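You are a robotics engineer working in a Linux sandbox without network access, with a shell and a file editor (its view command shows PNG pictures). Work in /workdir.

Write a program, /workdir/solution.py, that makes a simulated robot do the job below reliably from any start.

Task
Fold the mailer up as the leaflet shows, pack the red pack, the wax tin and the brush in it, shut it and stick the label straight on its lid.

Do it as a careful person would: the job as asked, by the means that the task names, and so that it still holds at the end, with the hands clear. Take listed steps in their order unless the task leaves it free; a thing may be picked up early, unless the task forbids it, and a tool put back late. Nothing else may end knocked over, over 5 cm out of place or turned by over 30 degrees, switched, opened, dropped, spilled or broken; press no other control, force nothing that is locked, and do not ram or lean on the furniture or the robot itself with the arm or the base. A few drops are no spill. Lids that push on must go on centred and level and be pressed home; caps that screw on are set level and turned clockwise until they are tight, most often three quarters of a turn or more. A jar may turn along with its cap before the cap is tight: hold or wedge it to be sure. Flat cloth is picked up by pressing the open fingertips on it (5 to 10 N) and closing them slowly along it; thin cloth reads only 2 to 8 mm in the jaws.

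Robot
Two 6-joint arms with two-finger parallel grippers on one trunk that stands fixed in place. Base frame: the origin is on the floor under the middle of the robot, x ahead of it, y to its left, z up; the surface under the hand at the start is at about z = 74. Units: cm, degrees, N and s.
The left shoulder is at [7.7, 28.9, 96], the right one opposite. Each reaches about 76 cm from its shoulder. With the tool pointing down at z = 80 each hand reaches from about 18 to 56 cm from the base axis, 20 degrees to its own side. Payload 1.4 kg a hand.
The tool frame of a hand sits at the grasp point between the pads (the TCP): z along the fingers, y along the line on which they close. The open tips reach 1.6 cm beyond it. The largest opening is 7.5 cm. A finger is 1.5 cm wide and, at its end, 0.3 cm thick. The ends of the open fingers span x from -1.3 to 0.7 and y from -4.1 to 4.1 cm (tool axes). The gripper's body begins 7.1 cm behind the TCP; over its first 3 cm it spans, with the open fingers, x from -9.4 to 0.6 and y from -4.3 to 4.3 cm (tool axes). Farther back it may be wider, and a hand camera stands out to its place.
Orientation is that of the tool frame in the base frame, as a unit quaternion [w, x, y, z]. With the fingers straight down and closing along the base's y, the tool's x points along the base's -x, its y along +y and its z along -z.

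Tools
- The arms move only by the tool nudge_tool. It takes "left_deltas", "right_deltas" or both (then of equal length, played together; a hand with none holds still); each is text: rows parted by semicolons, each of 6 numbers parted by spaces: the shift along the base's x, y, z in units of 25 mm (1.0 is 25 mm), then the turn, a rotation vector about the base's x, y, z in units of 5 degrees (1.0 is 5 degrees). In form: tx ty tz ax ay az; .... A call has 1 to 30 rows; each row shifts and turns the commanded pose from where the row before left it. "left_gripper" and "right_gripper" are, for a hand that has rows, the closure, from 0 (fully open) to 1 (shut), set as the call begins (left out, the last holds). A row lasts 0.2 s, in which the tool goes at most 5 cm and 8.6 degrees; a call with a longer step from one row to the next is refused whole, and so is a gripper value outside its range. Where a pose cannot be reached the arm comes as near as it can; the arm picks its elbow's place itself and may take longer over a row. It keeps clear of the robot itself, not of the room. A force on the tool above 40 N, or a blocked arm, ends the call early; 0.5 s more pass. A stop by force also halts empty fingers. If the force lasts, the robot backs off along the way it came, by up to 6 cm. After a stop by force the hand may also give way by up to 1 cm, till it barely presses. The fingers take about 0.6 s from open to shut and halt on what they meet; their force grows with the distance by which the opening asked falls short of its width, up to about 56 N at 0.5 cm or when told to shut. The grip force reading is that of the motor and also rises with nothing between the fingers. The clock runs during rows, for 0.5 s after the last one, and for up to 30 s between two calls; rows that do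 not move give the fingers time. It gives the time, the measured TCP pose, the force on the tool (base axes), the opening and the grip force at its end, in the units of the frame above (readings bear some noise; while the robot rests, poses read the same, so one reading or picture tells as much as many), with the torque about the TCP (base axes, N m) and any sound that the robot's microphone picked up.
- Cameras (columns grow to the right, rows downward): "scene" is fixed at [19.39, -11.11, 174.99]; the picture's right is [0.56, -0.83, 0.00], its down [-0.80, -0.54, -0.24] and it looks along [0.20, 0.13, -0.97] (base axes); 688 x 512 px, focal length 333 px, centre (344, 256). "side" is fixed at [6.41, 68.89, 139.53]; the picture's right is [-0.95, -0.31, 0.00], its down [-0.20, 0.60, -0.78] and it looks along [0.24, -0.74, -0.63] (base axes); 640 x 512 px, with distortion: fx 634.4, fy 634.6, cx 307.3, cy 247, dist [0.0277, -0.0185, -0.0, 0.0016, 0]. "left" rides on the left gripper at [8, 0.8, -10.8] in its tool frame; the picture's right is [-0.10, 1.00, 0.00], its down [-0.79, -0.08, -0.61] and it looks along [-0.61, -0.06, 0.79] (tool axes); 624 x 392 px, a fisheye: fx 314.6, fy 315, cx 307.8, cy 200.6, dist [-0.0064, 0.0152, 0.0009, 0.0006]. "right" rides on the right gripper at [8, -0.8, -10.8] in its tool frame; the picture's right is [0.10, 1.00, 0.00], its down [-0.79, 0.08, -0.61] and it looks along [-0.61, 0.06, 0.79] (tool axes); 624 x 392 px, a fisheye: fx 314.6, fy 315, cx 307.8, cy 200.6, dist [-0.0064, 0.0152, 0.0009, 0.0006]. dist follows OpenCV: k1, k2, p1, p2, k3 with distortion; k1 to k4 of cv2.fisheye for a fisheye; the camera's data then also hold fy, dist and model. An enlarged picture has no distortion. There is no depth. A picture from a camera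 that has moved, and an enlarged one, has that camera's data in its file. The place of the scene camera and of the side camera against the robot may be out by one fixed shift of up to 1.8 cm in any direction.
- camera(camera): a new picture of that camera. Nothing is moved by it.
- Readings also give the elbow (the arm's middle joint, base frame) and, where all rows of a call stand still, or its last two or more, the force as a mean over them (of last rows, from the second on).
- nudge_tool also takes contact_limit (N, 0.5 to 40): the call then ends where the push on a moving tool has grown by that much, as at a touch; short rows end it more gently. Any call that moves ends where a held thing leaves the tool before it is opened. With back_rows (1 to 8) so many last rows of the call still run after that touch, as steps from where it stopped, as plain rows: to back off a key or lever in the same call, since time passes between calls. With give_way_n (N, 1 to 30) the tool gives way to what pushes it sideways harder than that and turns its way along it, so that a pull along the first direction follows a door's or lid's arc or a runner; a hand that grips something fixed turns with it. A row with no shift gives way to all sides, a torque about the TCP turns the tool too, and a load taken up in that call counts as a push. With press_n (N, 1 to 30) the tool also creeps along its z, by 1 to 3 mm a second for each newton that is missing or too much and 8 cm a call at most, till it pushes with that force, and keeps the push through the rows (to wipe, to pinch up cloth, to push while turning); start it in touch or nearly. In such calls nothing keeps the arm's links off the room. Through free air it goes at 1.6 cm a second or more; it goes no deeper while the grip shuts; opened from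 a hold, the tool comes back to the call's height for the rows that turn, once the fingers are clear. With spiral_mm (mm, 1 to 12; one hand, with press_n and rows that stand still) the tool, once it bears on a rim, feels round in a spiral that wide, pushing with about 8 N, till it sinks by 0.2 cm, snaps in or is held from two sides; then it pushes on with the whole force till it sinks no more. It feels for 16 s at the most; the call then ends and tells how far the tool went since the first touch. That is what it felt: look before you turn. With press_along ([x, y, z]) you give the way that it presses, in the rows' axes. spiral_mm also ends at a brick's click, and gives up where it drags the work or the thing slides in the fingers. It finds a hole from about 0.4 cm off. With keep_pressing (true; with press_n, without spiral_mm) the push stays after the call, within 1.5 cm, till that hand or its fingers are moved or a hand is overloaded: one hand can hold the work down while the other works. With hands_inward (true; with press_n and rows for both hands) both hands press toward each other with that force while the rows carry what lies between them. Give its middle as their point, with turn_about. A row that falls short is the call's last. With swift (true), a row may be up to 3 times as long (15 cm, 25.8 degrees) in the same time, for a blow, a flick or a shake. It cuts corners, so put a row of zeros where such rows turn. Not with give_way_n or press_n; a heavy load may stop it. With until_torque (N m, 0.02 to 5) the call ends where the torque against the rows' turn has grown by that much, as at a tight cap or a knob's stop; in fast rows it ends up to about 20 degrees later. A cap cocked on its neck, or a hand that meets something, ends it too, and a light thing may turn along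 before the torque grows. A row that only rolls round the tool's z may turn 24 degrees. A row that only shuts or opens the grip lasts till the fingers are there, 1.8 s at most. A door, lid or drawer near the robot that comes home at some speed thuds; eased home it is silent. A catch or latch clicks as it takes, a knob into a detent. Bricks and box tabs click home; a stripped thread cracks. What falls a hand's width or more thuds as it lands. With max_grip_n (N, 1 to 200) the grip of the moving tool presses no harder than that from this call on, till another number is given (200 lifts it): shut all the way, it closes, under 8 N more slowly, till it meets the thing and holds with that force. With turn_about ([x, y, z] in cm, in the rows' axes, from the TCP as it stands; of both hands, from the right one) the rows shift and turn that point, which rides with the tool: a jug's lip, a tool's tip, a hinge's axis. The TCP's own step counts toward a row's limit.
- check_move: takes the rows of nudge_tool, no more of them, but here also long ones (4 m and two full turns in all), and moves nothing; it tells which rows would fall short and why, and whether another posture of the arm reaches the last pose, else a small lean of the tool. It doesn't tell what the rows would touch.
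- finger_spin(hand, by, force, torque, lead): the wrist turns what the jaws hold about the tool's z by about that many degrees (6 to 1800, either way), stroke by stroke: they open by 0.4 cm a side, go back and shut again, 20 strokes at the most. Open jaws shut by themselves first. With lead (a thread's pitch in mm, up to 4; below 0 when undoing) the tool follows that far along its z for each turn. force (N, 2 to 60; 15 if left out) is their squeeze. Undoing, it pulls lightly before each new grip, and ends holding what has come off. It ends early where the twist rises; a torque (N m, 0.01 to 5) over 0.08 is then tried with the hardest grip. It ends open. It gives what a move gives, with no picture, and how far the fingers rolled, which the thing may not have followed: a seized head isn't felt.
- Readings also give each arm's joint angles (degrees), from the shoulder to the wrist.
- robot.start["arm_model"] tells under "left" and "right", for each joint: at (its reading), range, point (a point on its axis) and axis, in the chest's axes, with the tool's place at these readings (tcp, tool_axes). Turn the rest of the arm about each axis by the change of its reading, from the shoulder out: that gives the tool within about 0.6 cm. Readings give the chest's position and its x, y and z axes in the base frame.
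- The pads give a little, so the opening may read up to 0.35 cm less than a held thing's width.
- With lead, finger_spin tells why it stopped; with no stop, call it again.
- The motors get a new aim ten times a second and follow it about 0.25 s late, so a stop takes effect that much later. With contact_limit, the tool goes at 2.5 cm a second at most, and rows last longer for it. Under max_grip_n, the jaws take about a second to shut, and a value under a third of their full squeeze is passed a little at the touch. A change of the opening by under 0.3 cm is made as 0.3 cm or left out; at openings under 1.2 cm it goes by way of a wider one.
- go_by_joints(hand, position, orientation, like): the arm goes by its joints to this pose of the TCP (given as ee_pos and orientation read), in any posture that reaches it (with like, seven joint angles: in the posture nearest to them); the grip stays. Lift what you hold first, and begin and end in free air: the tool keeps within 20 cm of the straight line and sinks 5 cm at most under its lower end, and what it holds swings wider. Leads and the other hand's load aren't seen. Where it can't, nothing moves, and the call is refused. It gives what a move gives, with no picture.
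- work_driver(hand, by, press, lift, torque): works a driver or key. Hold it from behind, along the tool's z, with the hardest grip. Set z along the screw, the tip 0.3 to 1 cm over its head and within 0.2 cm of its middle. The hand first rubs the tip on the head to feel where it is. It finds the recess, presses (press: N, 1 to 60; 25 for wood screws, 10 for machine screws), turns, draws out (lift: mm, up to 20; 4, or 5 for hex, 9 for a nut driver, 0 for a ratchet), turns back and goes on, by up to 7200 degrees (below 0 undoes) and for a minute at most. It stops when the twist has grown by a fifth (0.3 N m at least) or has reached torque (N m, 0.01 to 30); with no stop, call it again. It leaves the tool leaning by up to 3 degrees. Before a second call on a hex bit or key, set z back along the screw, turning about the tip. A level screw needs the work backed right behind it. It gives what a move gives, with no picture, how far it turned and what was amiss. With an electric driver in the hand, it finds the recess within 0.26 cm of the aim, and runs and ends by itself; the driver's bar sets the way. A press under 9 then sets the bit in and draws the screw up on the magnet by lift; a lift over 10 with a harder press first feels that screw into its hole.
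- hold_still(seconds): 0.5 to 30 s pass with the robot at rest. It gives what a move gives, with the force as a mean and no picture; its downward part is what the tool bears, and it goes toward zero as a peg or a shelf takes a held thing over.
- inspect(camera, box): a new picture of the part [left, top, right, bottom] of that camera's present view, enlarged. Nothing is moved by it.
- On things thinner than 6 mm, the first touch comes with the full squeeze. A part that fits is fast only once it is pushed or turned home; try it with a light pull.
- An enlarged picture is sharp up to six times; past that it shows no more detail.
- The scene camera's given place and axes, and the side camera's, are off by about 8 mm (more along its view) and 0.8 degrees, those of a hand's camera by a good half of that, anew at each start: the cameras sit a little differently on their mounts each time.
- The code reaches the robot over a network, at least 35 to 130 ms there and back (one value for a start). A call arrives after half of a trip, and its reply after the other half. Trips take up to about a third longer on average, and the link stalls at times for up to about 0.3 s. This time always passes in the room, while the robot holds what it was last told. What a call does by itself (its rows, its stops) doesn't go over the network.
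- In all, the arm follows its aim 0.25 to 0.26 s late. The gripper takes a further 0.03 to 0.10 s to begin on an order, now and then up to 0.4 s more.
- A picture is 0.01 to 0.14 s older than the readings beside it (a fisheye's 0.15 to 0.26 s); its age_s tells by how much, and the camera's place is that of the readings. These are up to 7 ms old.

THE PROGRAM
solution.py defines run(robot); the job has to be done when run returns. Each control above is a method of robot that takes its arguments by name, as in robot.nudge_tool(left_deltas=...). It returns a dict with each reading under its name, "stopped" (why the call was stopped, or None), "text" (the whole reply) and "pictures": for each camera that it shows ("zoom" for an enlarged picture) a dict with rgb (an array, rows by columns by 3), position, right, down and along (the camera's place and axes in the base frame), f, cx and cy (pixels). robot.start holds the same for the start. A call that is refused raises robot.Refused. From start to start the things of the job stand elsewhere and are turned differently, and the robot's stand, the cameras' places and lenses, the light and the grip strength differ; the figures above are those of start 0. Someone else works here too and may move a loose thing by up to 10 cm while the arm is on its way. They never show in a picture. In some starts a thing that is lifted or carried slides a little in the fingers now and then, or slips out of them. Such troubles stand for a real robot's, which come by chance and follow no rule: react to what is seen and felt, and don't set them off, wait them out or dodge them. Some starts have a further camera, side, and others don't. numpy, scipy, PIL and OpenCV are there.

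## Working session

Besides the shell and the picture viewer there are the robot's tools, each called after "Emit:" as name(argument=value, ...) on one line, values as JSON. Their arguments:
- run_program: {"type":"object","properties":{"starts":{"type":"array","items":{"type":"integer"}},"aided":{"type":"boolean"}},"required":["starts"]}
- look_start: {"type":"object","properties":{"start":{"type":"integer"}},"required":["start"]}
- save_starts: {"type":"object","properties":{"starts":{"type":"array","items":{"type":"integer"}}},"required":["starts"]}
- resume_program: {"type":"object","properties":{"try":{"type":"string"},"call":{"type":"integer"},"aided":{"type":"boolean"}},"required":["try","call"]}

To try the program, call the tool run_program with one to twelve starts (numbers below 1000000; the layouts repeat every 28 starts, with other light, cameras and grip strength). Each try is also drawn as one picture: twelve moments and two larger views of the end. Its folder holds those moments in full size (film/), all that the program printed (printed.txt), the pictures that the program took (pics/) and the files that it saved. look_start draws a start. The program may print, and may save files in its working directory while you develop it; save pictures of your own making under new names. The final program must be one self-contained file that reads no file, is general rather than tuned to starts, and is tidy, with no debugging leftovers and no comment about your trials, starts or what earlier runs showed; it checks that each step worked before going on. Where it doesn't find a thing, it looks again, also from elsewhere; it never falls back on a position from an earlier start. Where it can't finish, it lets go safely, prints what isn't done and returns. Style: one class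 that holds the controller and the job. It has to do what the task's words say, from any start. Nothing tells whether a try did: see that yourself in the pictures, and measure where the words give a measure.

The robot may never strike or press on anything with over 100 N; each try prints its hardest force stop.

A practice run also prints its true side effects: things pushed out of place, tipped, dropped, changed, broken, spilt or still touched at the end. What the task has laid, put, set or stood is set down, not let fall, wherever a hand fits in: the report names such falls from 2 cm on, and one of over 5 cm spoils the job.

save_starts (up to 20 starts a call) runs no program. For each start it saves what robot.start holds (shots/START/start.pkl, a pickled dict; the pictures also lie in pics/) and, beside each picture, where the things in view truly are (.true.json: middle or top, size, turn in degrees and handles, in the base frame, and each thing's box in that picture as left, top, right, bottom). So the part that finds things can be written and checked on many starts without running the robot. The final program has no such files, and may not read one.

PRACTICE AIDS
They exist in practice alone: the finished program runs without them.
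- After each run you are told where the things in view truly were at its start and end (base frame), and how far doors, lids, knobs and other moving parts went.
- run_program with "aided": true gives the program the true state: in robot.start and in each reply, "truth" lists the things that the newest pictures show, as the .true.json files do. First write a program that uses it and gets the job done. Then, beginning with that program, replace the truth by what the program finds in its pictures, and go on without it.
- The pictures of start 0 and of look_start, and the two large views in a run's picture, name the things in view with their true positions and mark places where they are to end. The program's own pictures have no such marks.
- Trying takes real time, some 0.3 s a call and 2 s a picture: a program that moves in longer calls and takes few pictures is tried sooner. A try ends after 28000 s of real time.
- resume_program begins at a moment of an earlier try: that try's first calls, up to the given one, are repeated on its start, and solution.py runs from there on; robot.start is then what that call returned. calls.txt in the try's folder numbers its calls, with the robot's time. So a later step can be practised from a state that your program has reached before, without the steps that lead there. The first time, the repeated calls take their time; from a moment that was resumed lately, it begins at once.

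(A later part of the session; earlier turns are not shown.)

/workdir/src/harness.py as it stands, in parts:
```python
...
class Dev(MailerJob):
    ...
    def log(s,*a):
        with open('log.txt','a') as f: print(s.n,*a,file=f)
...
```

Emit:
run_program(starts=[0,1,6,14,18,19], aided=true)

```text
start 0: the program ran to its end; ended at 711 s after 416 calls; force stops 0; side effects: none; picture: runs/095_start0/film.png
truly, at the start (base frame, cm): mailer middle [31.3, 2.7, 74.1], turned -82.0 degrees; red pack middle [22.1, -24.4, 74.8], turned 34.0 degrees; mailer inside top [31.7, 2.7, 74.3], turned -82.0 degrees; wax tin middle [34.6, -27.1, 74.8], turned -168.0 degrees; brush middle [54.7, -16.7, 74.9], turned -5.0 degrees; label middle [38.3, 32.6, 81.5], turned -88.0 degrees; mailer right inner wall middle [34.1, -17.0, 74.1], turned to 0.0 degrees (shut 90.0, open 0.0); mailer left outer wall middle [29.5, 15.6, 74.1], turned to -0.0 degrees (shut 90.0, open 0.0); mailer right wall top middle [33.6, -13.6, 74.1], turned to 0.0 degrees (shut 90.0, open 0.0); mailer left wall top middle [29.0, 19.0, 74.1], turned to 0.0 degrees (shut 90.0, open 0.0); mailer left back ear middle [38.2, 15.8, 74.1], turned to 0.0 degrees (shut 90.0, open 0.0); mailer right outer wall middle [33.1, -10.2, 74.1], turned to -0.0 degrees (shut 90.0, open 0.0); mailer left front ear middle [21.1, 13.3, 74.1], turned to -0.0 degrees (shut 90.0, open 0.0); mailer left inner wall middle [28.6, 22.4, 74.1], turned to 0.0 degrees (shut 90.0, open 0.0); mailer back wall middle [40.1, 3.9, 74.1], turned to -0.0 degrees (shut 90.0, open 0.0); mailer right front ear middle [24.4, -10.4, 74.1], turned to -0.0 degrees (shut 90.0, open 0.0)
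truly, at the end (base frame, cm): mailer middle [40.6, -3.7, 74.2], turned -74.0 degrees; red pack middle [22.1, -24.4, 74.8], turned 34.0 degrees; mailer inside top [41.0, -3.6, 74.3], turned -74.0 degrees; wax tin middle [33.8, -27.6, 74.8], turned -159.0 degrees; brush middle [53.2, -41.3, 74.9], turned -106.0 degrees; label middle [38.3, 32.6, 81.5], turned -88.0 degrees; mailer right front ear middle [37.4, -17.1, 76.9], turned to -0.0 degrees (shut 90.0, open 0.0); mailer left back ear middle [45.0, 7.8, 77.7], turned to 81.4 degrees (shut 90.0, open 0.0); mailer left inner wall middle [35.2, 15.5, 74.2], turned to 0.1 degrees (shut 90.0, open 0.0); mailer left wall top middle [36.2, 12.2, 74.2], turned to 0.1 degrees (shut 90.0, open 0.0); mailer left lid wing middle [53.4, 11.4, 79.2], turned to 0.1 degrees (shut 90.0, open 0.0); mailer right inner wall middle [46.1, -22.8, 74.2], turned to 0.3 degrees (shut 90.0, open 0.0); mailer right wall top middle [45.1, -19.5, 74.2], turned to 0.3 degrees (shut 90.0, open 0.0); mailer left outer wall middle [37.1, 8.8, 74.2], turned to 0.3 degrees (shut 90.0, open 0.0); mailer right outer wall middle [44.2, -16.2, 74.2], turned to 0.2 degrees (shut 90.0, open 0.0); mailer left front ear middle [30.9, 6.0, 77.0], turned to 0.2 degrees (shut 90.0, open 0.0)
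truly, parts that move: mailer right inner wall turns from 90 (shut) to 0 (open) degrees: 0 at the start, -0.2 to 2.8 on the way, 0.3 at the end; mailer left outer wall turns from 90 (shut) to 0 (open) degrees: -0 at the start, -0 to 0.8 on the way, 0.3 at the end; mailer right wall top turns from 90 (shut) to 0 (open) degrees: 0 at the start, 0 to 2.8 on the way, 0.3 at the end; mailer left wall top turns from 90 (shut) to 0 (open) degrees: 0 at the start, 0 to 0.2 on the way, 0.1 at the end; mailer left back ear turns from 90 (shut) to 0 (open) degrees: 0 at the start, 0 to 171.3 on the way, 81.4 at the end; mailer right outer wall turns from 90 (shut) to 0 (open) degrees: -0 at the start, -0 to 2.2 on the way, 0.2 at the end; mailer left front ear turns from 90 (shut) to 0 (open) degrees: -0 at the start, -0 to 0.3 on the way, 0.2 at the end; mailer left inner wall turns from 90 (shut) to 0 (open) degrees: 0 at the start, 0 to 0.1 on the way, 0.1 at the end
FAILED Trouble('the front wall is not folded') [('go', 1559), ('fold_up', 1420), ('fold_front_wall', 1266), ('insist', 1100)]

start 1: the program ran to its end; ended at 703 s after 419 calls; force stops 0; side effects: none; picture: runs/095_start1/film.png
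truly, at the start (base frame, cm): mailer middle [26.6, -4.7, 74.1], turned -121.0 degrees; red pack middle [24.3, -34.8, 74.8], turned -85.0 degrees; mailer inside top [27.0, -4.9, 74.3], turned -121.0 degrees; wax tin middle [34.0, -39.0, 74.8], turned -96.0 degrees; brush middle [49.6, -31.2, 74.9], turned 109.0 degrees; label middle [43.6, 18.7, 81.5], turned -90.0 degrees; mailer left outer wall middle [33.3, 6.5, 74.1], turned to -0.0 degrees (shut 90.0, open 0.0); mailer front wall middle [19.1, -0.2, 74.1], turned to 0.0 degrees (shut 90.0, open 0.0); mailer left front ear middle [25.3, 10.1, 74.1], turned to -0.0 degrees (shut 90.0, open 0.0); mailer left wall top middle [35.1, 9.5, 74.1], turned to 0.0 degrees (shut 90.0, open 0.0); mailer back wall middle [34.2, -9.2, 74.1], turned to -0.0 degrees (shut 90.0, open 0.0); mailer left back ear middle [40.2, 1.2, 74.1], turned to 0.0 degrees (shut 90.0, open 0.0); mailer right lid wing middle [36.0, -23.1, 74.1], turned to 0.0 degrees (shut 90.0, open 0.0); mailer left inner wall middle [36.8, 12.4, 74.1], turned to 0.0 degrees (shut 90.0, open 0.0); mailer right back ear middle [27.9, -19.4, 74.1], turned to 0.0 degrees (shut 90.0, open 0.0); mailer right front ear middle [13.0, -10.5, 74.1], turned to -0.0 degrees (shut 90.0, open 0.0)
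truly, at the end (base frame, cm): mailer middle [40.5, -9.8, 74.1], turned -82.0 degrees; red pack middle [24.3, -34.8, 74.8], turned -85.0 degrees; mailer inside top [40.9, -9.8, 74.3], turned -82.0 degrees; wax tin middle [34.0, -39.0, 74.8], turned -96.0 degrees; brush middle [52.2, -31.2, 74.9], turned 101.0 degrees; label middle [43.6, 18.7, 81.5], turned -90.0 degrees; mailer right front ear middle [35.6, -22.6, 77.0], turned to 0.2 degrees (shut 90.0, open 0.0); label feeder middle [47.7, 18.7, 77.7], turned -90.0 degrees; mailer left inner wall middle [37.8, 9.9, 74.2], turned to -0.1 degrees (shut 90.0, open 0.0); mailer right inner wall middle [43.2, -29.5, 74.2], turned to -0.0 degrees (shut 90.0, open 0.0); mailer left back ear middle [46.4, 0.6, 77.7], turned to 88.5 degrees (shut 90.0, open 0.0); mailer left wall top middle [38.2, 6.5, 74.2], turned to 0.2 degrees (shut 90.0, open 0.0); mailer right wall top middle [42.7, -26.1, 74.2], turned to 0.1 degrees (shut 90.0, open 0.0); mailer left front ear middle [32.3, 1.2, 77.0], turned to -0.7 degrees (shut 90.0, open 0.0); mailer right outer wall middle [42.2, -22.7, 74.1], turned to -0.0 degrees (shut 90.0, open 0.0); mailer left outer wall middle [38.7, 3.1, 74.2], turned to 0.0 degrees (shut 90.0, open 0.0)
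truly, parts that move: mailer left outer wall turns from 90 (shut) to 0 (open) degrees: -0 at the start, -0 to 0.7 on the way, 0 at the end; mailer front wall turns from 90 (shut) to 0 (open) degrees: 0 at the start, 0 to 131.5 on the way, 72.1 at the end; mailer left front ear turns from 90 (shut) to 0 (open) degrees: -0 at the start, -0.7 to 0.3 on the way, -0.7 at the end; mailer left wall top turns from 90 (shut) to 0 (open) degrees: 0 at the start, 0 to 0.2 on the way, 0.2 at the end; mailer back wall turns from 90 (shut) to 0 (open) degrees: -0 at the start, -0 to 51.1 on the way, 25.5 at the end; mailer left back ear turns from 90 (shut) to 0 (open) degrees: 0 at the start, 0 to 168.3 on the way, 88.5 at the end; mailer right lid wing turns from 90 (shut) to 0 (open) degrees: 0 at the start, 0 to 0.1 on the way, 0.1 at the end; mailer left inner wall turns from 90 (shut) to 0 (open) degrees: 0 at the start, -0.1 to 0 on the way, -0.1 at the end
FAILED Trouble('the front wall is not folded') [('go', 1559), ('fold_up', 1420), ('fold_front_wall', 1266), ('insist', 1100)]

start 6: the program ran to its end; ended at 654 s after 378 calls; force stops 0; side effects: none; picture: runs/095_start6/film.png
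truly, at the start (base frame, cm): mailer middle [43.1, 3.5, 74.1], turned -115.0 degrees; red pack middle [37.4, -36.6, 74.8], turned -68.0 degrees; mailer inside top [43.4, 3.3, 74.3], turned -115.0 degrees; wax tin middle [61.2, -28.1, 74.8], turned -71.0 degrees; brush middle [52.3, -29.5, 74.9], turned -58.0 degrees; label middle [54.4, 32.4, 81.5], turned -73.0 degrees; mailer front wall middle [35.1, 7.2, 74.1], turned to 0.0 degrees (shut 90.0, open 0.0); mailer right inner wall middle [34.7, -14.6, 74.1], turned to 0.0 degrees (shut 90.0, open 0.0); mailer left front ear middle [40.2, 18.0, 74.1], turned to -0.0 degrees (shut 90.0, open 0.0); mailer right wall top middle [36.2, -11.5, 74.1], turned to 0.0 degrees (shut 90.0, open 0.0); mailer right front ear middle [30.2, -3.8, 74.1], turned to -0.0 degrees (shut 90.0, open 0.0); mailer right outer wall middle [37.6, -8.3, 74.1], turned to -0.0 degrees (shut 90.0, open 0.0); mailer left outer wall middle [48.5, 15.3, 74.1], turned to -0.0 degrees (shut 90.0, open 0.0); mailer right back ear middle [45.9, -11.0, 74.1], turned to 0.0 degrees (shut 90.0, open 0.0); mailer left wall top middle [50.0, 18.4, 74.1], turned to 0.0 degrees (shut 90.0, open 0.0); mailer back wall middle [51.1, -0.2, 74.1], turned to -0.0 degrees (shut 90.0, open 0.0)
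truly, at the end (base frame, cm): mailer middle [34.5, 6.5, 75.8], turned -102.0 degrees; red pack middle [37.4, -36.6, 74.8], turned -68.0 degrees; mailer inside top [34.9, 6.4, 75.9], turned -102.0 degrees; wax tin middle [61.2, -28.1, 74.8], turned -71.0 degrees; brush middle [52.3, -29.5, 74.9], turned -58.0 degrees; label middle [54.4, 32.4, 81.5], turned -73.0 degrees; mailer left front ear middle [31.1, 19.4, 80.5], turned to 0.2 degrees (shut 90.0, open 0.0); mailer left inner wall middle [38.5, 26.0, 76.0], turned to -0.0 degrees (shut 90.0, open 0.0); mailer left wall top middle [37.8, 22.6, 75.9], turned to 0.0 degrees (shut 90.0, open 0.0); mailer right inner wall middle [30.5, -13.0, 75.8], turned to -0.1 degrees (shut 90.0, open 0.0); mailer right wall top middle [31.2, -9.7, 75.9], turned to -0.0 degrees (shut 90.0, open 0.0); mailer left outer wall middle [37.1, 19.2, 75.9], turned to 0.7 degrees (shut 90.0, open 0.0); mailer right front ear middle [26.3, -4.1, 80.5], turned to 0.0 degrees (shut 90.0, open 0.0); mailer right outer wall middle [31.9, -6.3, 75.8], turned to 0.0 degrees (shut 90.0, open 0.0); mailer right back ear middle [40.8, -4.6, 76.7], turned to 87.0 degrees (shut 90.0, open 0.0); mailer left back ear middle [44.6, 13.9, 76.7], turned to 93.0 degrees (shut 90.0, open 0.0)
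truly, parts that move: mailer front wall turns from 90 (shut) to 0 (open) degrees: 0 at the start, 0 to 128.1 on the way, 63 at the end; mailer right inner wall turns from 90 (shut) to 0 (open) degrees: 0 at the start, -0.1 to 0 on the way, -0.1 at the end; mailer left front ear turns from 90 (shut) to 0 (open) degrees: -0 at the start, -0 to 0.2 on the way, 0.2 at the end; mailer right wall top turns from 90 (shut) to 0 (open) degrees: 0 at the start, 0 to 0.1 on the way, -0 at the end; mailer right front ear turns from 90 (shut) to 0 (open) degrees: -0 at the start, -0 to -0 on the way, 0 at the end; mailer right outer wall turns from 90 (shut) to 0 (open) degrees: -0 at the start, -0 to 0.6 on the way, 0 at the end; mailer left outer wall turns from 90 (shut) to 0 (open) degrees: -0 at the start, -0 to 0.7 on the way, 0.7 at the end; mailer right back ear turns from 90 (shut) to 0 (open) degrees: 0 at the start, 0 to 169.7 on the way, 87 at the end
FAILED Trouble('the front wall is not folded') [('go', 1559), ('fold_up', 1420), ('fold_front_wall', 1266), ('insist', 1100)]

start 14: the program ran to its end; ended at 484 s after 253 calls; force stops 0; side effects: so mailer back is still touched; picture: runs/095_start14/film.png
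truly, at the start (base frame, cm): mailer middle [27.2, 16.4, 74.1], turned -111.0 degrees; red pack middle [52.1, -19.0, 74.8], turned 16.0 degrees; mailer inside top [27.6, 16.3, 74.3], turned -111.0 degrees; wax tin middle [34.4, -13.0, 74.8], turned -175.0 degrees; brush middle [42.8, -9.8, 74.9], turned -169.0 degrees; label middle [32.1, 49.1, 81.5], turned -57.0 degrees; mailer right back ear middle [31.1, 2.2, 74.1], turned to 0.0 degrees (shut 90.0, open 0.0); mailer right lid wing middle [39.7, 0.0, 74.1], turned to 0.0 degrees (shut 90.0, open 0.0); mailer right inner wall middle [20.2, -2.2, 74.1], turned to 0.0 degrees (shut 90.0, open 0.0); mailer right wall top middle [21.4, 1.0, 74.1], turned to 0.0 degrees (shut 90.0, open 0.0); mailer right outer wall middle [22.7, 4.3, 74.1], turned to -0.0 degrees (shut 90.0, open 0.0); mailer back wall middle [35.5, 13.3, 74.1], turned to -0.0 degrees (shut 90.0, open 0.0); mailer front wall middle [19.0, 19.5, 74.1], turned to 0.0 degrees (shut 90.0, open 0.0); mailer left outer wall middle [31.8, 28.6, 74.1], turned to -0.0 degrees (shut 90.0, open 0.0); mailer left back ear middle [39.5, 24.6, 74.1], turned to 0.0 degrees (shut 90.0, open 0.0); mailer left front ear middle [23.3, 30.7, 74.1], turned to -0.0 degrees (shut 90.0, open 0.0)
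truly, at the end (base frame, cm): mailer middle [28.9, -2.1, 74.2], turned -110.0 degrees; red pack middle [63.9, -32.0, 74.8], turned 88.0 degrees; mailer inside top [29.3, -2.3, 74.3], turned -110.0 degrees; wax tin middle [54.4, -36.1, 74.8], turned 154.0 degrees; brush middle [62.0, -41.9, 74.9], turned 77.0 degrees; label middle [32.1, 49.1, 81.5], turned -57.0 degrees; mailer right back ear middle [33.1, -16.3, 74.2], turned to 0.0 degrees (shut 90.0, open 0.0); mailer right outer wall middle [24.6, -14.4, 74.2], turned to 0.0 degrees (shut 90.0, open 0.0); mailer back wall middle [37.3, -5.1, 74.1], turned to 0.0 degrees (shut 90.0, open 0.0); mailer right wall top middle [23.4, -17.7, 74.2], turned to 0.0 degrees (shut 90.0, open 0.0); mailer right lid wing middle [41.7, -18.4, 74.2], turned to 0.0 degrees (shut 90.0, open 0.0); mailer right inner wall middle [22.3, -20.9, 74.2], turned to 0.0 degrees (shut 90.0, open 0.0); mailer lid middle [45.4, -8.0, 74.2], turned to 0.0 degrees (shut 90.0, open 0.0); mailer right front ear middle [16.8, -10.5, 74.2], turned to 0.0 degrees (shut 90.0, open 0.0); mailer front wall middle [20.7, 0.8, 74.2], turned to 0.0 degrees (shut 90.0, open 0.0); mailer left inner wall middle [35.6, 16.6, 74.2], turned to -0.0 degrees (shut 90.0, open 0.0)
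truly, parts that move: mailer right back ear turns from 90 (shut) to 0 (open) degrees: 0 at the start, 0 to 0 on the way, 0 at the end; mailer right lid wing turns from 90 (shut) to 0 (open) degrees: 0 at the start, 0 to 0 on the way, 0 at the end; mailer right inner wall turns from 90 (shut) to 0 (open) degrees: 0 at the start, 0 to 0 on the way, 0 at the end; mailer right wall top turns from 90 (shut) to 0 (open) degrees: 0 at the start, 0 to 0 on the way, 0 at the end; mailer right outer wall turns from 90 (shut) to 0 (open) degrees: -0 at the start, -0 to -0 on the way, 0 at the end; mailer back wall turns from 90 (shut) to 0 (open) degrees: -0 at the start, -0 to -0 on the way, 0 at the end; mailer front wall turns from 90 (shut) to 0 (open) degrees: 0 at the start, 0 to 0 on the way, 0 at the end; mailer left outer wall turns from 90 (shut) to 0 (open) degrees: -0 at the start, -0 to -0 on the way, 0 at the end
FAILED Trouble('the left back ear is not folded') [('go', 1559), ('fold_up', 1417), ('fold_back_ear', 1199), ('insist', 1100)]

start 18: the program ran to its end; ended at 763 s after 433 calls; force stops 0; side effects: none; picture: runs/095_start18/film.png
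truly, at the start (base frame, cm): mailer middle [22.3, -2.9, 74.1], turned -100.0 degrees; red pack middle [41.8, -22.2, 74.8], turned 131.0 degrees; mailer inside top [22.7, -2.9, 74.3], turned -100.0 degrees; wax tin middle [30.6, -28.8, 74.8], turned 38.0 degrees; brush middle [40.4, -34.5, 74.9], turned -9.0 degrees; label middle [39.9, 27.7, 81.5], turned -55.0 degrees; mailer left back ear middle [32.9, 7.4, 74.1], turned to 0.0 degrees (shut 90.0, open 0.0); mailer back wall middle [31.0, -4.4, 74.1], turned to -0.0 degrees (shut 90.0, open 0.0); mailer left outer wall middle [24.6, 9.9, 74.1], turned to -0.0 degrees (shut 90.0, open 0.0); mailer right inner wall middle [18.8, -22.5, 74.1], turned to 0.0 degrees (shut 90.0, open 0.0); mailer left wall top middle [25.2, 13.4, 74.1], turned to 0.0 degrees (shut 90.0, open 0.0); mailer right back ear middle [28.7, -16.2, 74.1], turned to 0.0 degrees (shut 90.0, open 0.0); mailer right wall top middle [19.4, -19.1, 74.1], turned to 0.0 degrees (shut 90.0, open 0.0); mailer left front ear middle [15.9, 10.5, 74.1], turned to -0.0 degrees (shut 90.0, open 0.0); mailer front wall middle [13.6, -1.3, 74.1], turned to 0.0 degrees (shut 90.0, open 0.0); mailer left inner wall middle [25.8, 16.7, 74.1], turned to 0.0 degrees (shut 90.0, open 0.0)
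truly, at the end (base frame, cm): mailer middle [41.5, -7.9, 74.2], turned -90.0 degrees; red pack middle [52.5, -46.3, 74.8], turned 70.0 degrees; mailer inside top [41.9, -7.9, 74.3], turned -90.0 degrees; wax tin middle [52.5, -34.3, 74.8], turned 21.0 degrees; brush middle [40.8, -34.7, 74.9], turned -15.0 degrees; label middle [39.9, 27.7, 81.5], turned -55.0 degrees; mailer left inner wall middle [41.4, 12.0, 74.2], turned to 0.3 degrees (shut 90.0, open 0.0); mailer right inner wall middle [41.6, -27.8, 74.3], turned to 1.0 degrees (shut 90.0, open 0.0); mailer left front ear middle [34.9, 4.0, 77.0], turned to 0.0 degrees (shut 90.0, open 0.0); mailer right front ear middle [35.0, -19.9, 77.0], turned to -0.6 degrees (shut 90.0, open 0.0); mailer left wall top middle [41.5, 8.6, 74.2], turned to 0.4 degrees (shut 90.0, open 0.0); mailer right wall top middle [41.6, -24.4, 74.2], turned to 0.9 degrees (shut 90.0, open 0.0); mailer left back ear middle [48.8, 1.7, 77.7], turned to 86.9 degrees (shut 90.0, open 0.0); mailer left outer wall middle [41.5, 5.1, 74.2], turned to 0.0 degrees (shut 90.0, open 0.0); mailer right outer wall middle [41.6, -20.9, 74.2], turned to -0.1 degrees (shut 90.0, open 0.0); mailer right back ear middle [48.9, -17.2, 77.7], turned to 93.3 degrees (shut 90.0, open 0.0)
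truly, parts that move: mailer left back ear turns from 90 (shut) to 0 (open) degrees: 0 at the start, 0 to 172 on the way, 86.9 at the end; mailer back wall turns from 90 (shut) to 0 (open) degrees: -0 at the start, -0 to 51.4 on the way, 25.4 at the end; mailer left outer wall turns from 90 (shut) to 0 (open) degrees: -0 at the start, -0 to 0.6 on the way, 0 at the end; mailer right inner wall turns from 90 (shut) to 0 (open) degrees: 0 at the start, -0.1 to 1.2 on the way, 1 at the end; mailer left wall top turns from 90 (shut) to 0 (open) degrees: 0 at the start, 0 to 0.4 on the way, 0.4 at the end; mailer right back ear turns from 90 (shut) to 0 (open) degrees: 0 at the start, 0 to 171.4 on the way, 93.3 at the end; mailer right wall top turns from 90 (shut) to 0 (open) degrees: 0 at the start, 0 to 1.1 on the way, 0.9 at the end; mailer left front ear turns from 90 (shut) to 0 (open) degrees: -0 at the start, -0 to -0 on the way, 0 at the end
FAILED Trouble('the front wall is not folded') [('go', 1559), ('fold_up', 1420), ('fold_front_wall', 1266), ('insist', 1100)]

start 19: the program ran to its end; ended at 824 s after 454 calls; force stops 1, the hardest at 40 N; side effects: none; picture: runs/095_start19/film.png
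truly, at the start (base frame, cm): mailer middle [30.0, 9.5, 74.1], turned -110.0 degrees; red pack middle [18.6, -20.8, 74.8], turned -38.0 degrees; mailer inside top [30.4, 9.4, 74.3], turned -110.0 degrees; wax tin middle [48.4, -14.6, 74.8], turned -97.0 degrees; brush middle [33.6, -24.1, 74.9], turned -30.0 degrees; label middle [26.1, 44.2, 81.5], turned -85.0 degrees; mailer left outer wall middle [34.5, 21.8, 74.1], turned to -0.0 degrees (shut 90.0, open 0.0); mailer left back ear middle [42.3, 17.8, 74.1], turned to 0.0 degrees (shut 90.0, open 0.0); mailer left wall top middle [35.7, 25.0, 74.1], turned to 0.0 degrees (shut 90.0, open 0.0); mailer right wall top middle [24.4, -6.0, 74.1], turned to 0.0 degrees (shut 90.0, open 0.0); mailer left inner wall middle [36.9, 28.2, 74.1], turned to 0.0 degrees (shut 90.0, open 0.0); mailer right inner wall middle [23.2, -9.2, 74.1], turned to 0.0 degrees (shut 90.0, open 0.0); mailer back wall middle [38.3, 6.5, 74.1], turned to -0.0 degrees (shut 90.0, open 0.0); mailer left front ear middle [26.0, 23.8, 74.1], turned to -0.0 degrees (shut 90.0, open 0.0); mailer right outer wall middle [25.6, -2.7, 74.1], turned to -0.0 degrees (shut 90.0, open 0.0); mailer right back ear middle [34.1, -4.7, 74.1], turned to 0.0 degrees (shut 90.0, open 0.0)
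truly, at the end (base frame, cm): mailer middle [37.3, 0.1, 74.2], turned -98.0 degrees; red pack middle [18.6, -20.8, 74.8], turned -38.0 degrees; mailer inside top [37.7, 0.1, 74.3], turned -98.0 degrees; wax tin middle [52.1, -45.8, 74.8], turned -130.0 degrees; brush middle [54.5, -36.1, 74.9], turned -99.0 degrees; label middle [26.1, 44.2, 81.5], turned -85.0 degrees; mailer right front ear middle [27.1, -10.6, 74.2], turned to 0.3 degrees (shut 90.0, open 0.0); mailer front wall middle [28.6, 1.3, 74.2], turned to -0.0 degrees (shut 90.0, open 0.0); mailer right outer wall middle [35.6, -12.7, 74.2], turned to 0.0 degrees (shut 90.0, open 0.0); mailer right wall top middle [35.1, -16.2, 74.2], turned to 0.1 degrees (shut 90.0, open 0.0); mailer right back ear middle [43.8, -10.4, 77.4], turned to 88.2 degrees (shut 90.0, open 0.0); mailer left inner wall middle [40.0, 19.9, 74.2], turned to -0.0 degrees (shut 90.0, open 0.0); mailer left wall top middle [39.5, 16.5, 74.2], turned to 0.1 degrees (shut 90.0, open 0.0); mailer right inner wall middle [34.6, -19.6, 74.2], turned to -0.0 degrees (shut 90.0, open 0.0); mailer left outer wall middle [39.1, 13.0, 74.2], turned to 0.0 degrees (shut 90.0, open 0.0); mailer left front ear middle [30.3, 13.2, 74.2], turned to 0.3 degrees (shut 90.0, open 0.0)
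truly, parts that move: mailer left outer wall turns from 90 (shut) to 0 (open) degrees: -0 at the start, -0 to -0 on the way, 0 at the end; mailer left back ear turns from 90 (shut) to 0 (open) degrees: 0 at the start, 0 to 172 on the way, 94.3 at the end; mailer left wall top turns from 90 (shut) to 0 (open) degrees: 0 at the start, 0 to 0.2 on the way, 0.1 at the end; mailer right wall top turns from 90 (shut) to 0 (open) degrees: 0 at the start, 0 to 0.1 on the way, 0.1 at the end; mailer left inner wall turns from 90 (shut) to 0 (open) degrees: 0 at the start, 0 to 0 on the way, -0 at the end; mailer right inner wall turns from 90 (shut) to 0 (open) degrees: 0 at the start, 0 to 0 on the way, -0 at the end; mailer back wall turns from 90 (shut) to 0 (open) degrees: -0 at the start, -0 to 51.3 on the way, 16.8 at the end; mailer left front ear turns from 90 (shut) to 0 (open) degrees: -0 at the start, -0 to 0.3 on the way, 0.3 at the end
FAILED Trouble('the front wall is not folded') [('go', 1559), ('fold_up', 1420), ('fold_front_wall', 1266), ('insist', 1100)]
```

```bash
cd /workdir/runs; cat > ../src/lg.sh <<'E'
#!/bin/bash
# lg.sh run_start from to
d=$(ls -d /workdir/runs/$(printf %03d $((10#${1%_*})))_start${1#*_}); echo "## $1"
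awk -v a=${2:-0} -v b=${3:-99999} '{if ($1 ~ /^[0-9]+$/) n=$1} n>=a && n<=b' $d/log.txt | sed -E 's/(\.[0-9]{2})[0-9]+/\1/g; s/np.float64|array//g; s/ +/ /g; s/\[ /[/g; s/ \]/]/g; s/ t0 / /; s/look //; s/'"'"'//g' | tr '\n' '|' ; echo
E
chmod +x ../src/lg.sh; ../src/lg.sh 95_0; ../src/lg.sh 95_6 80 330; ../src/lg.sh 95_14 0 215;  ../src/lg.sh 95_19 80 370
```

```text
## 95_0
60 calibrated 0.85 26|61 scene 235 0.99 [0.94 0. -0.63 0. 0.54 0.23]|63 scene 293 1.0 [0.32 -0.34 0.05 0.19 0.18 0.]|86 label feeder [41.44 32.25 -89.38] [-0.66 0.24 -90.61]|86 red pack [21.12 -24.88 -56.25] [-0.05 0.06 -179.49]|86 wax tin [33.62 -27.5 63.75] [-0.16 0.05 142.51]|86 brush [54.38 -17.62 77.5] [-0.04 -0.54 -6.74]|86 leaflet [62.27 -3.88 -2.5] None|86 place back ears ((5.39), ([32., 0., 0.]))|91 held right 3.29|96 held right 3.29|112 [32.2 0.6 5.2] |120 nip left back ear -0.15 0.07 4.77|127 [31.9 1.3 4.2] LBE=12|140 [31.9 1.3 3.2] LBE=94|148 nip right back ear -0.16 0.09 4.88|155 [31.8 0.5 4.2] RBE=14|168 [31.9 0.6 4.2] LBE=81 RBE=93|173 held right 0.18|182 [32.3 0.5 4.2] t18 BW=18 RBE=88|182 place front ((0.60), ([42., 1., 0.]))|198 [40.7 0.9 1.2] |206 nip front wall -0.05 0.15 5.77|213 [40.3 0.8 1.2] BW=24 FW=13|224 lever 44 5.77|230 [40.4 0.9 1.2] FW=29|240 lever 41 0.48|246 [41.2 0.9 -0.8] BW=26 FW=68|250 held right 3.29| Trouble the right hand does not hold what it should [insist, step, crease_front, held]|261 [40.9 0.5 -0.8] |267 held right 3.4| Trouble the right hand does not hold what it should [insist, step, crease_front, held]|278 [40.5 0.1 -0.8] |283 held right 3.4| Trouble the right hand does not hold what it should [insist, step, crease_front, held]|294 [39.3 -1.2 1.2] BW=22|298 held right 3.29| Trouble the right hand does not hold what it should [insist, step, crease_front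, held]|309 [38.6 -2.7 4.2] t2 RIW=3 ROW=2 RWT=3|313 held right 3.29| Trouble the right hand does not hold what it should [insist, step, crease_front, held]|324 [37.8 -4.1 7.2] BW=20 RIW=1 ROW=0 RWT=0|330 held right 3.26| Trouble the right hand does not hold what it should [insist, step, crease_front, held]|341 [37.8 -4.3 8.2] |345 held right 3.29| Trouble the right hand does not hold what it should [insist, step, crease_front, held]|356 [37.9 -4.6 9.2] |360 held right 3.33| Trouble the right hand does not hold what it should [insist, step, crease_front, held]|371 [38.5 -4.5 10.2] |375 held right 3.29| Trouble the right hand does not hold what it should [insist, step, crease_front, held]|386 [39. -4.4 11.2] BW=22|390 held right 2.92| Trouble the right hand does not hold what it should [insist, step, crease_front, held]|401 [39.7 -4.4 13.2] |405 held right 2.55| Trouble the right hand does not hold what it should [insist, step, crease_front, held]|416 [39.9 -4.3 15.2] BW=24| Trouble the front wall is not folded [go, fold_up, fold_front_wall, insist]|
## 95_6
82 label feeder [19. 39.75 18.12] [-34.99 17.13 0.92]|82 red pack [36.69 -36.5 20.] [-0.13 0.09 -2.21]|82 wax tin [60.88 -27.75 12.5] [0.31 0.1 -6.71]|82 brush [51.5 -29.62 27.5] [-0.32 -0.09 -4.71]|82 leaflet [80.28 5.5 -15.] None|82 place back ears ((0.0), ([38., 0., 0.]))|96 [39.8 1.3 -4.8] |105 nip left back ear -0.08 0.14 4.77|112 [39.6 1.9 -5.8] LBE=10|125 [39.6 1.9 -5.8] LBE=94|133 nip right back ear -0.21 0.04 4.58|140 [39.9 2.1 -2.8] RBE=13|153 [39.9 2.2 -2.8] RBE=93|157 held right 0.22|166 [40.6 2.3 -3.8] t19 BW=19 RBE=87|166 place front ((0.14), ([40.61, 2.28, -3.79]))|174 nip front wall -0.05 0.16 4.55|181 [40.4 2.3 -4.8] t18 |189 nip front wall -0.04 0.16 5.81|196 [40.1 2.2 -5.8] FW=13|206 lever 44 5.76|212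 [40.5 2.2 -6.8] FW=27|222 lever 44 0.46|228 [41.1 2.6 -11.8] t17 FW=69|232 held right 2.86| Trouble the right hand does not hold what it should [insist, step, crease_front, held]|243 [40.4 2.9 -11.8] t17 FW=63|247 held right 2.51| Trouble the right hand does not hold what it should [insist, step, crease_front, held]|258 [39.7 3.1 -11.8] t17 |262 held right 3.3| Trouble the right hand does not hold what it should [insist, step, crease_front, held]|273 [39.1 3.2 -11.8] t17 |277 held right 3.28| Trouble the right hand does not hold what it should [insist, step, crease_front, held]|288 [38.3 3.5 -11.8] t17 BW=17|292 held right 3.32| Trouble the right hand does not hold what it should [insist, step, crease_front, held]|303 [37.7 3.8 -11.8] t17 |307 held right 2.88| Trouble the right hand does not hold what it should [insist, step, crease_front, held]|318 [37. 4.1 -11.8] t17 |322 held right 2.86| Trouble the right hand does not hold what it should [insist, step, crease_front, held]|
## 95_14
 Trouble the right arm cannot reach [39. 12. 87.] [calibrate, calibrate, travel, route]|58 calibrated 0.89 25|59 scene 160 0.97 [0.63 0.13 0.52 -0.05 0.12 -0.62]|61 scene 159 0.99 [0.15 -0.13 0.11 0.05 0.08 0.03]|84 label feeder [34.62 51.25 31.88] [-0.04 -0.07 -1.82]|84 red pack [51.75 -19. 103.75] [-0.23 0.4 -2.94]|84 wax tin [34. -13. 79.38] [0.09 -0.31 163.68]|84 brush [42.5 -9.56 -80.] [-0.05 -0.15 -1.69]|84 leaflet [61.49 13.75 -11.25] None|84 place back ears ((13.03), ([32., -12., -10.]))|89 held right 4.88|94 held right 4.88|101 held right 3.29|109 held right 3.29|116 held right 4.43|121 held right 4.43|148 [28.6 -2.6 -17.3] |156 nip left back ear -0.14 0.15 3.76|163 [28.7 -2.1 -18.3] |171 nip left back ear -0.14 0.13 4.33|178 [28.6 -1.4 -19.3] LBE=10| Trouble right hand out of reach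, approached as far as the arm can row 5 (row 5: the arm would meet the robot [move, play, send, send]|181 STOP right hand out of reach, approached as far as the arm can row 5 (row 5: the arm would meet the robots body; s 120.0 140.0 [insist, step, sweep_ear, go, move]|192 [28.7 -1.7 -19.3] | Trouble right hand out of reach, approached as far as the arm can row 3 (row 3: the arm would meet the robot [move, play, send, send]|195 STOP right hand out of reach, approached as far as the arm can row 3 (row 3: the arm would meet the robots body; s 119.0 140.0 [insist, step, sweep_ear, go, move]| Trouble right hand out of reach, approached as far as the arm can row 1 (row 1: the arm would meet the robot [move, play, send, send]|200 STOP right hand out of reach, approached as far as the arm can row 1 (row 1: the arm would meet the robots body; s 109.0 140.0 [insist, withdraw, let_go, go, move]|203 [28.7 -1.7 -19.3] | Trouble right hand out of reach, approached as far as the arm can row 3 (row 3: the arm would meet the robot [move, play, send, send]|206 STOP right hand out of reach, approached as far as the arm can row 3 (row 3: the arm would meet the robots body; s 119.0 140.0 [insist, step, sweep_ear, go, move]| Trouble right hand out of reach, approached as far as the arm can row 1 (row 1: the arm would meet the robot [move, play, send, send]|211 STOP right hand out of reach, approached as far as the arm can row 1 (row 1: the arm would meet the robots body; s 109.0 140.0 [insist, withdraw, let_go, go, move]|214 [28.7 -1.7 -19.3] | Trouble right hand out of reach, approached as far as the arm can row 3 (row 3: the arm would meet the robot [move, play, send, send]|
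## 95_19
86 label feeder [29.56 44.62 4.38] [-0.12 0.02 -0.64]|86 red pack [18. -20.88 52.5] [-0.2 0.12 0.48]|86 wax tin [48. -14.5 -55.] [-0.02 0.08 -48.02]|86 brush [33. -25. 70.] [-0.9 -0.27 9.98]|86 leaflet [66.66 7.25 -2.5] None|86 place back ears ((0.6), ([36., 0., 0.]))|91 held right 3.29|95 held right 3.29|102 held right 4.87|107 held right 4.87|128 [34.7 2.6 -3.] |136 nip left back ear -0.00 0.21 4.31|143 [34.5 3.2 -4.] LBE=7|156 [34.6 3.2 -5.] LBE=95|164 nip right back ear -0.12 0.07 4.84|171 [34.3 2.8 -3.] RBE=11|184 [34.3 2.8 -3.] RBE=93|188 held right 0.19|197 [34.7 2.7 -2.] t19 BW=19 RBE=88|197 place front ((0.74), ([42., 0., 0.]))|213 [41.2 0.5 1.] | Trouble stopped in row 5 (right hand): the force on the tool passed its limit at 40 N (the readings are from [move, play, send, send]|221 STOP stopped in row 5 (right hand): the force on the tool passed its limit at 40 N (the readings are from after the 93.0 101.0 [insist, step, nip, go, move]|232 [41. 0.4 0.] |242 nip front wall -0.11 0.11 4.74|249 [40.7 0.4 -1.] |259 nip front wall -0.11 0.12 4.62|266 [40.3 0.3 -1.] |276 nip front wall -0.10 0.06 4.68|283 [40. 0.3 -2.] |293 nip front wall -0.09 0.10 4.8|300 [39.7 0.2 -2.] BW=17|310 nip front wall -0.10 0.10 4.68|317 [39.4 0.2 -3.] |327 nip front wall -0.11 0.10 4.77|334 [39. 0.2 -4.] |344 nip front wall -0.11 0.11 4.65|351 [38.7 0.2 -4.] |361 nip front wall -0.11 0.11 4.77|368 [38.4 0.1 -5.] |
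```

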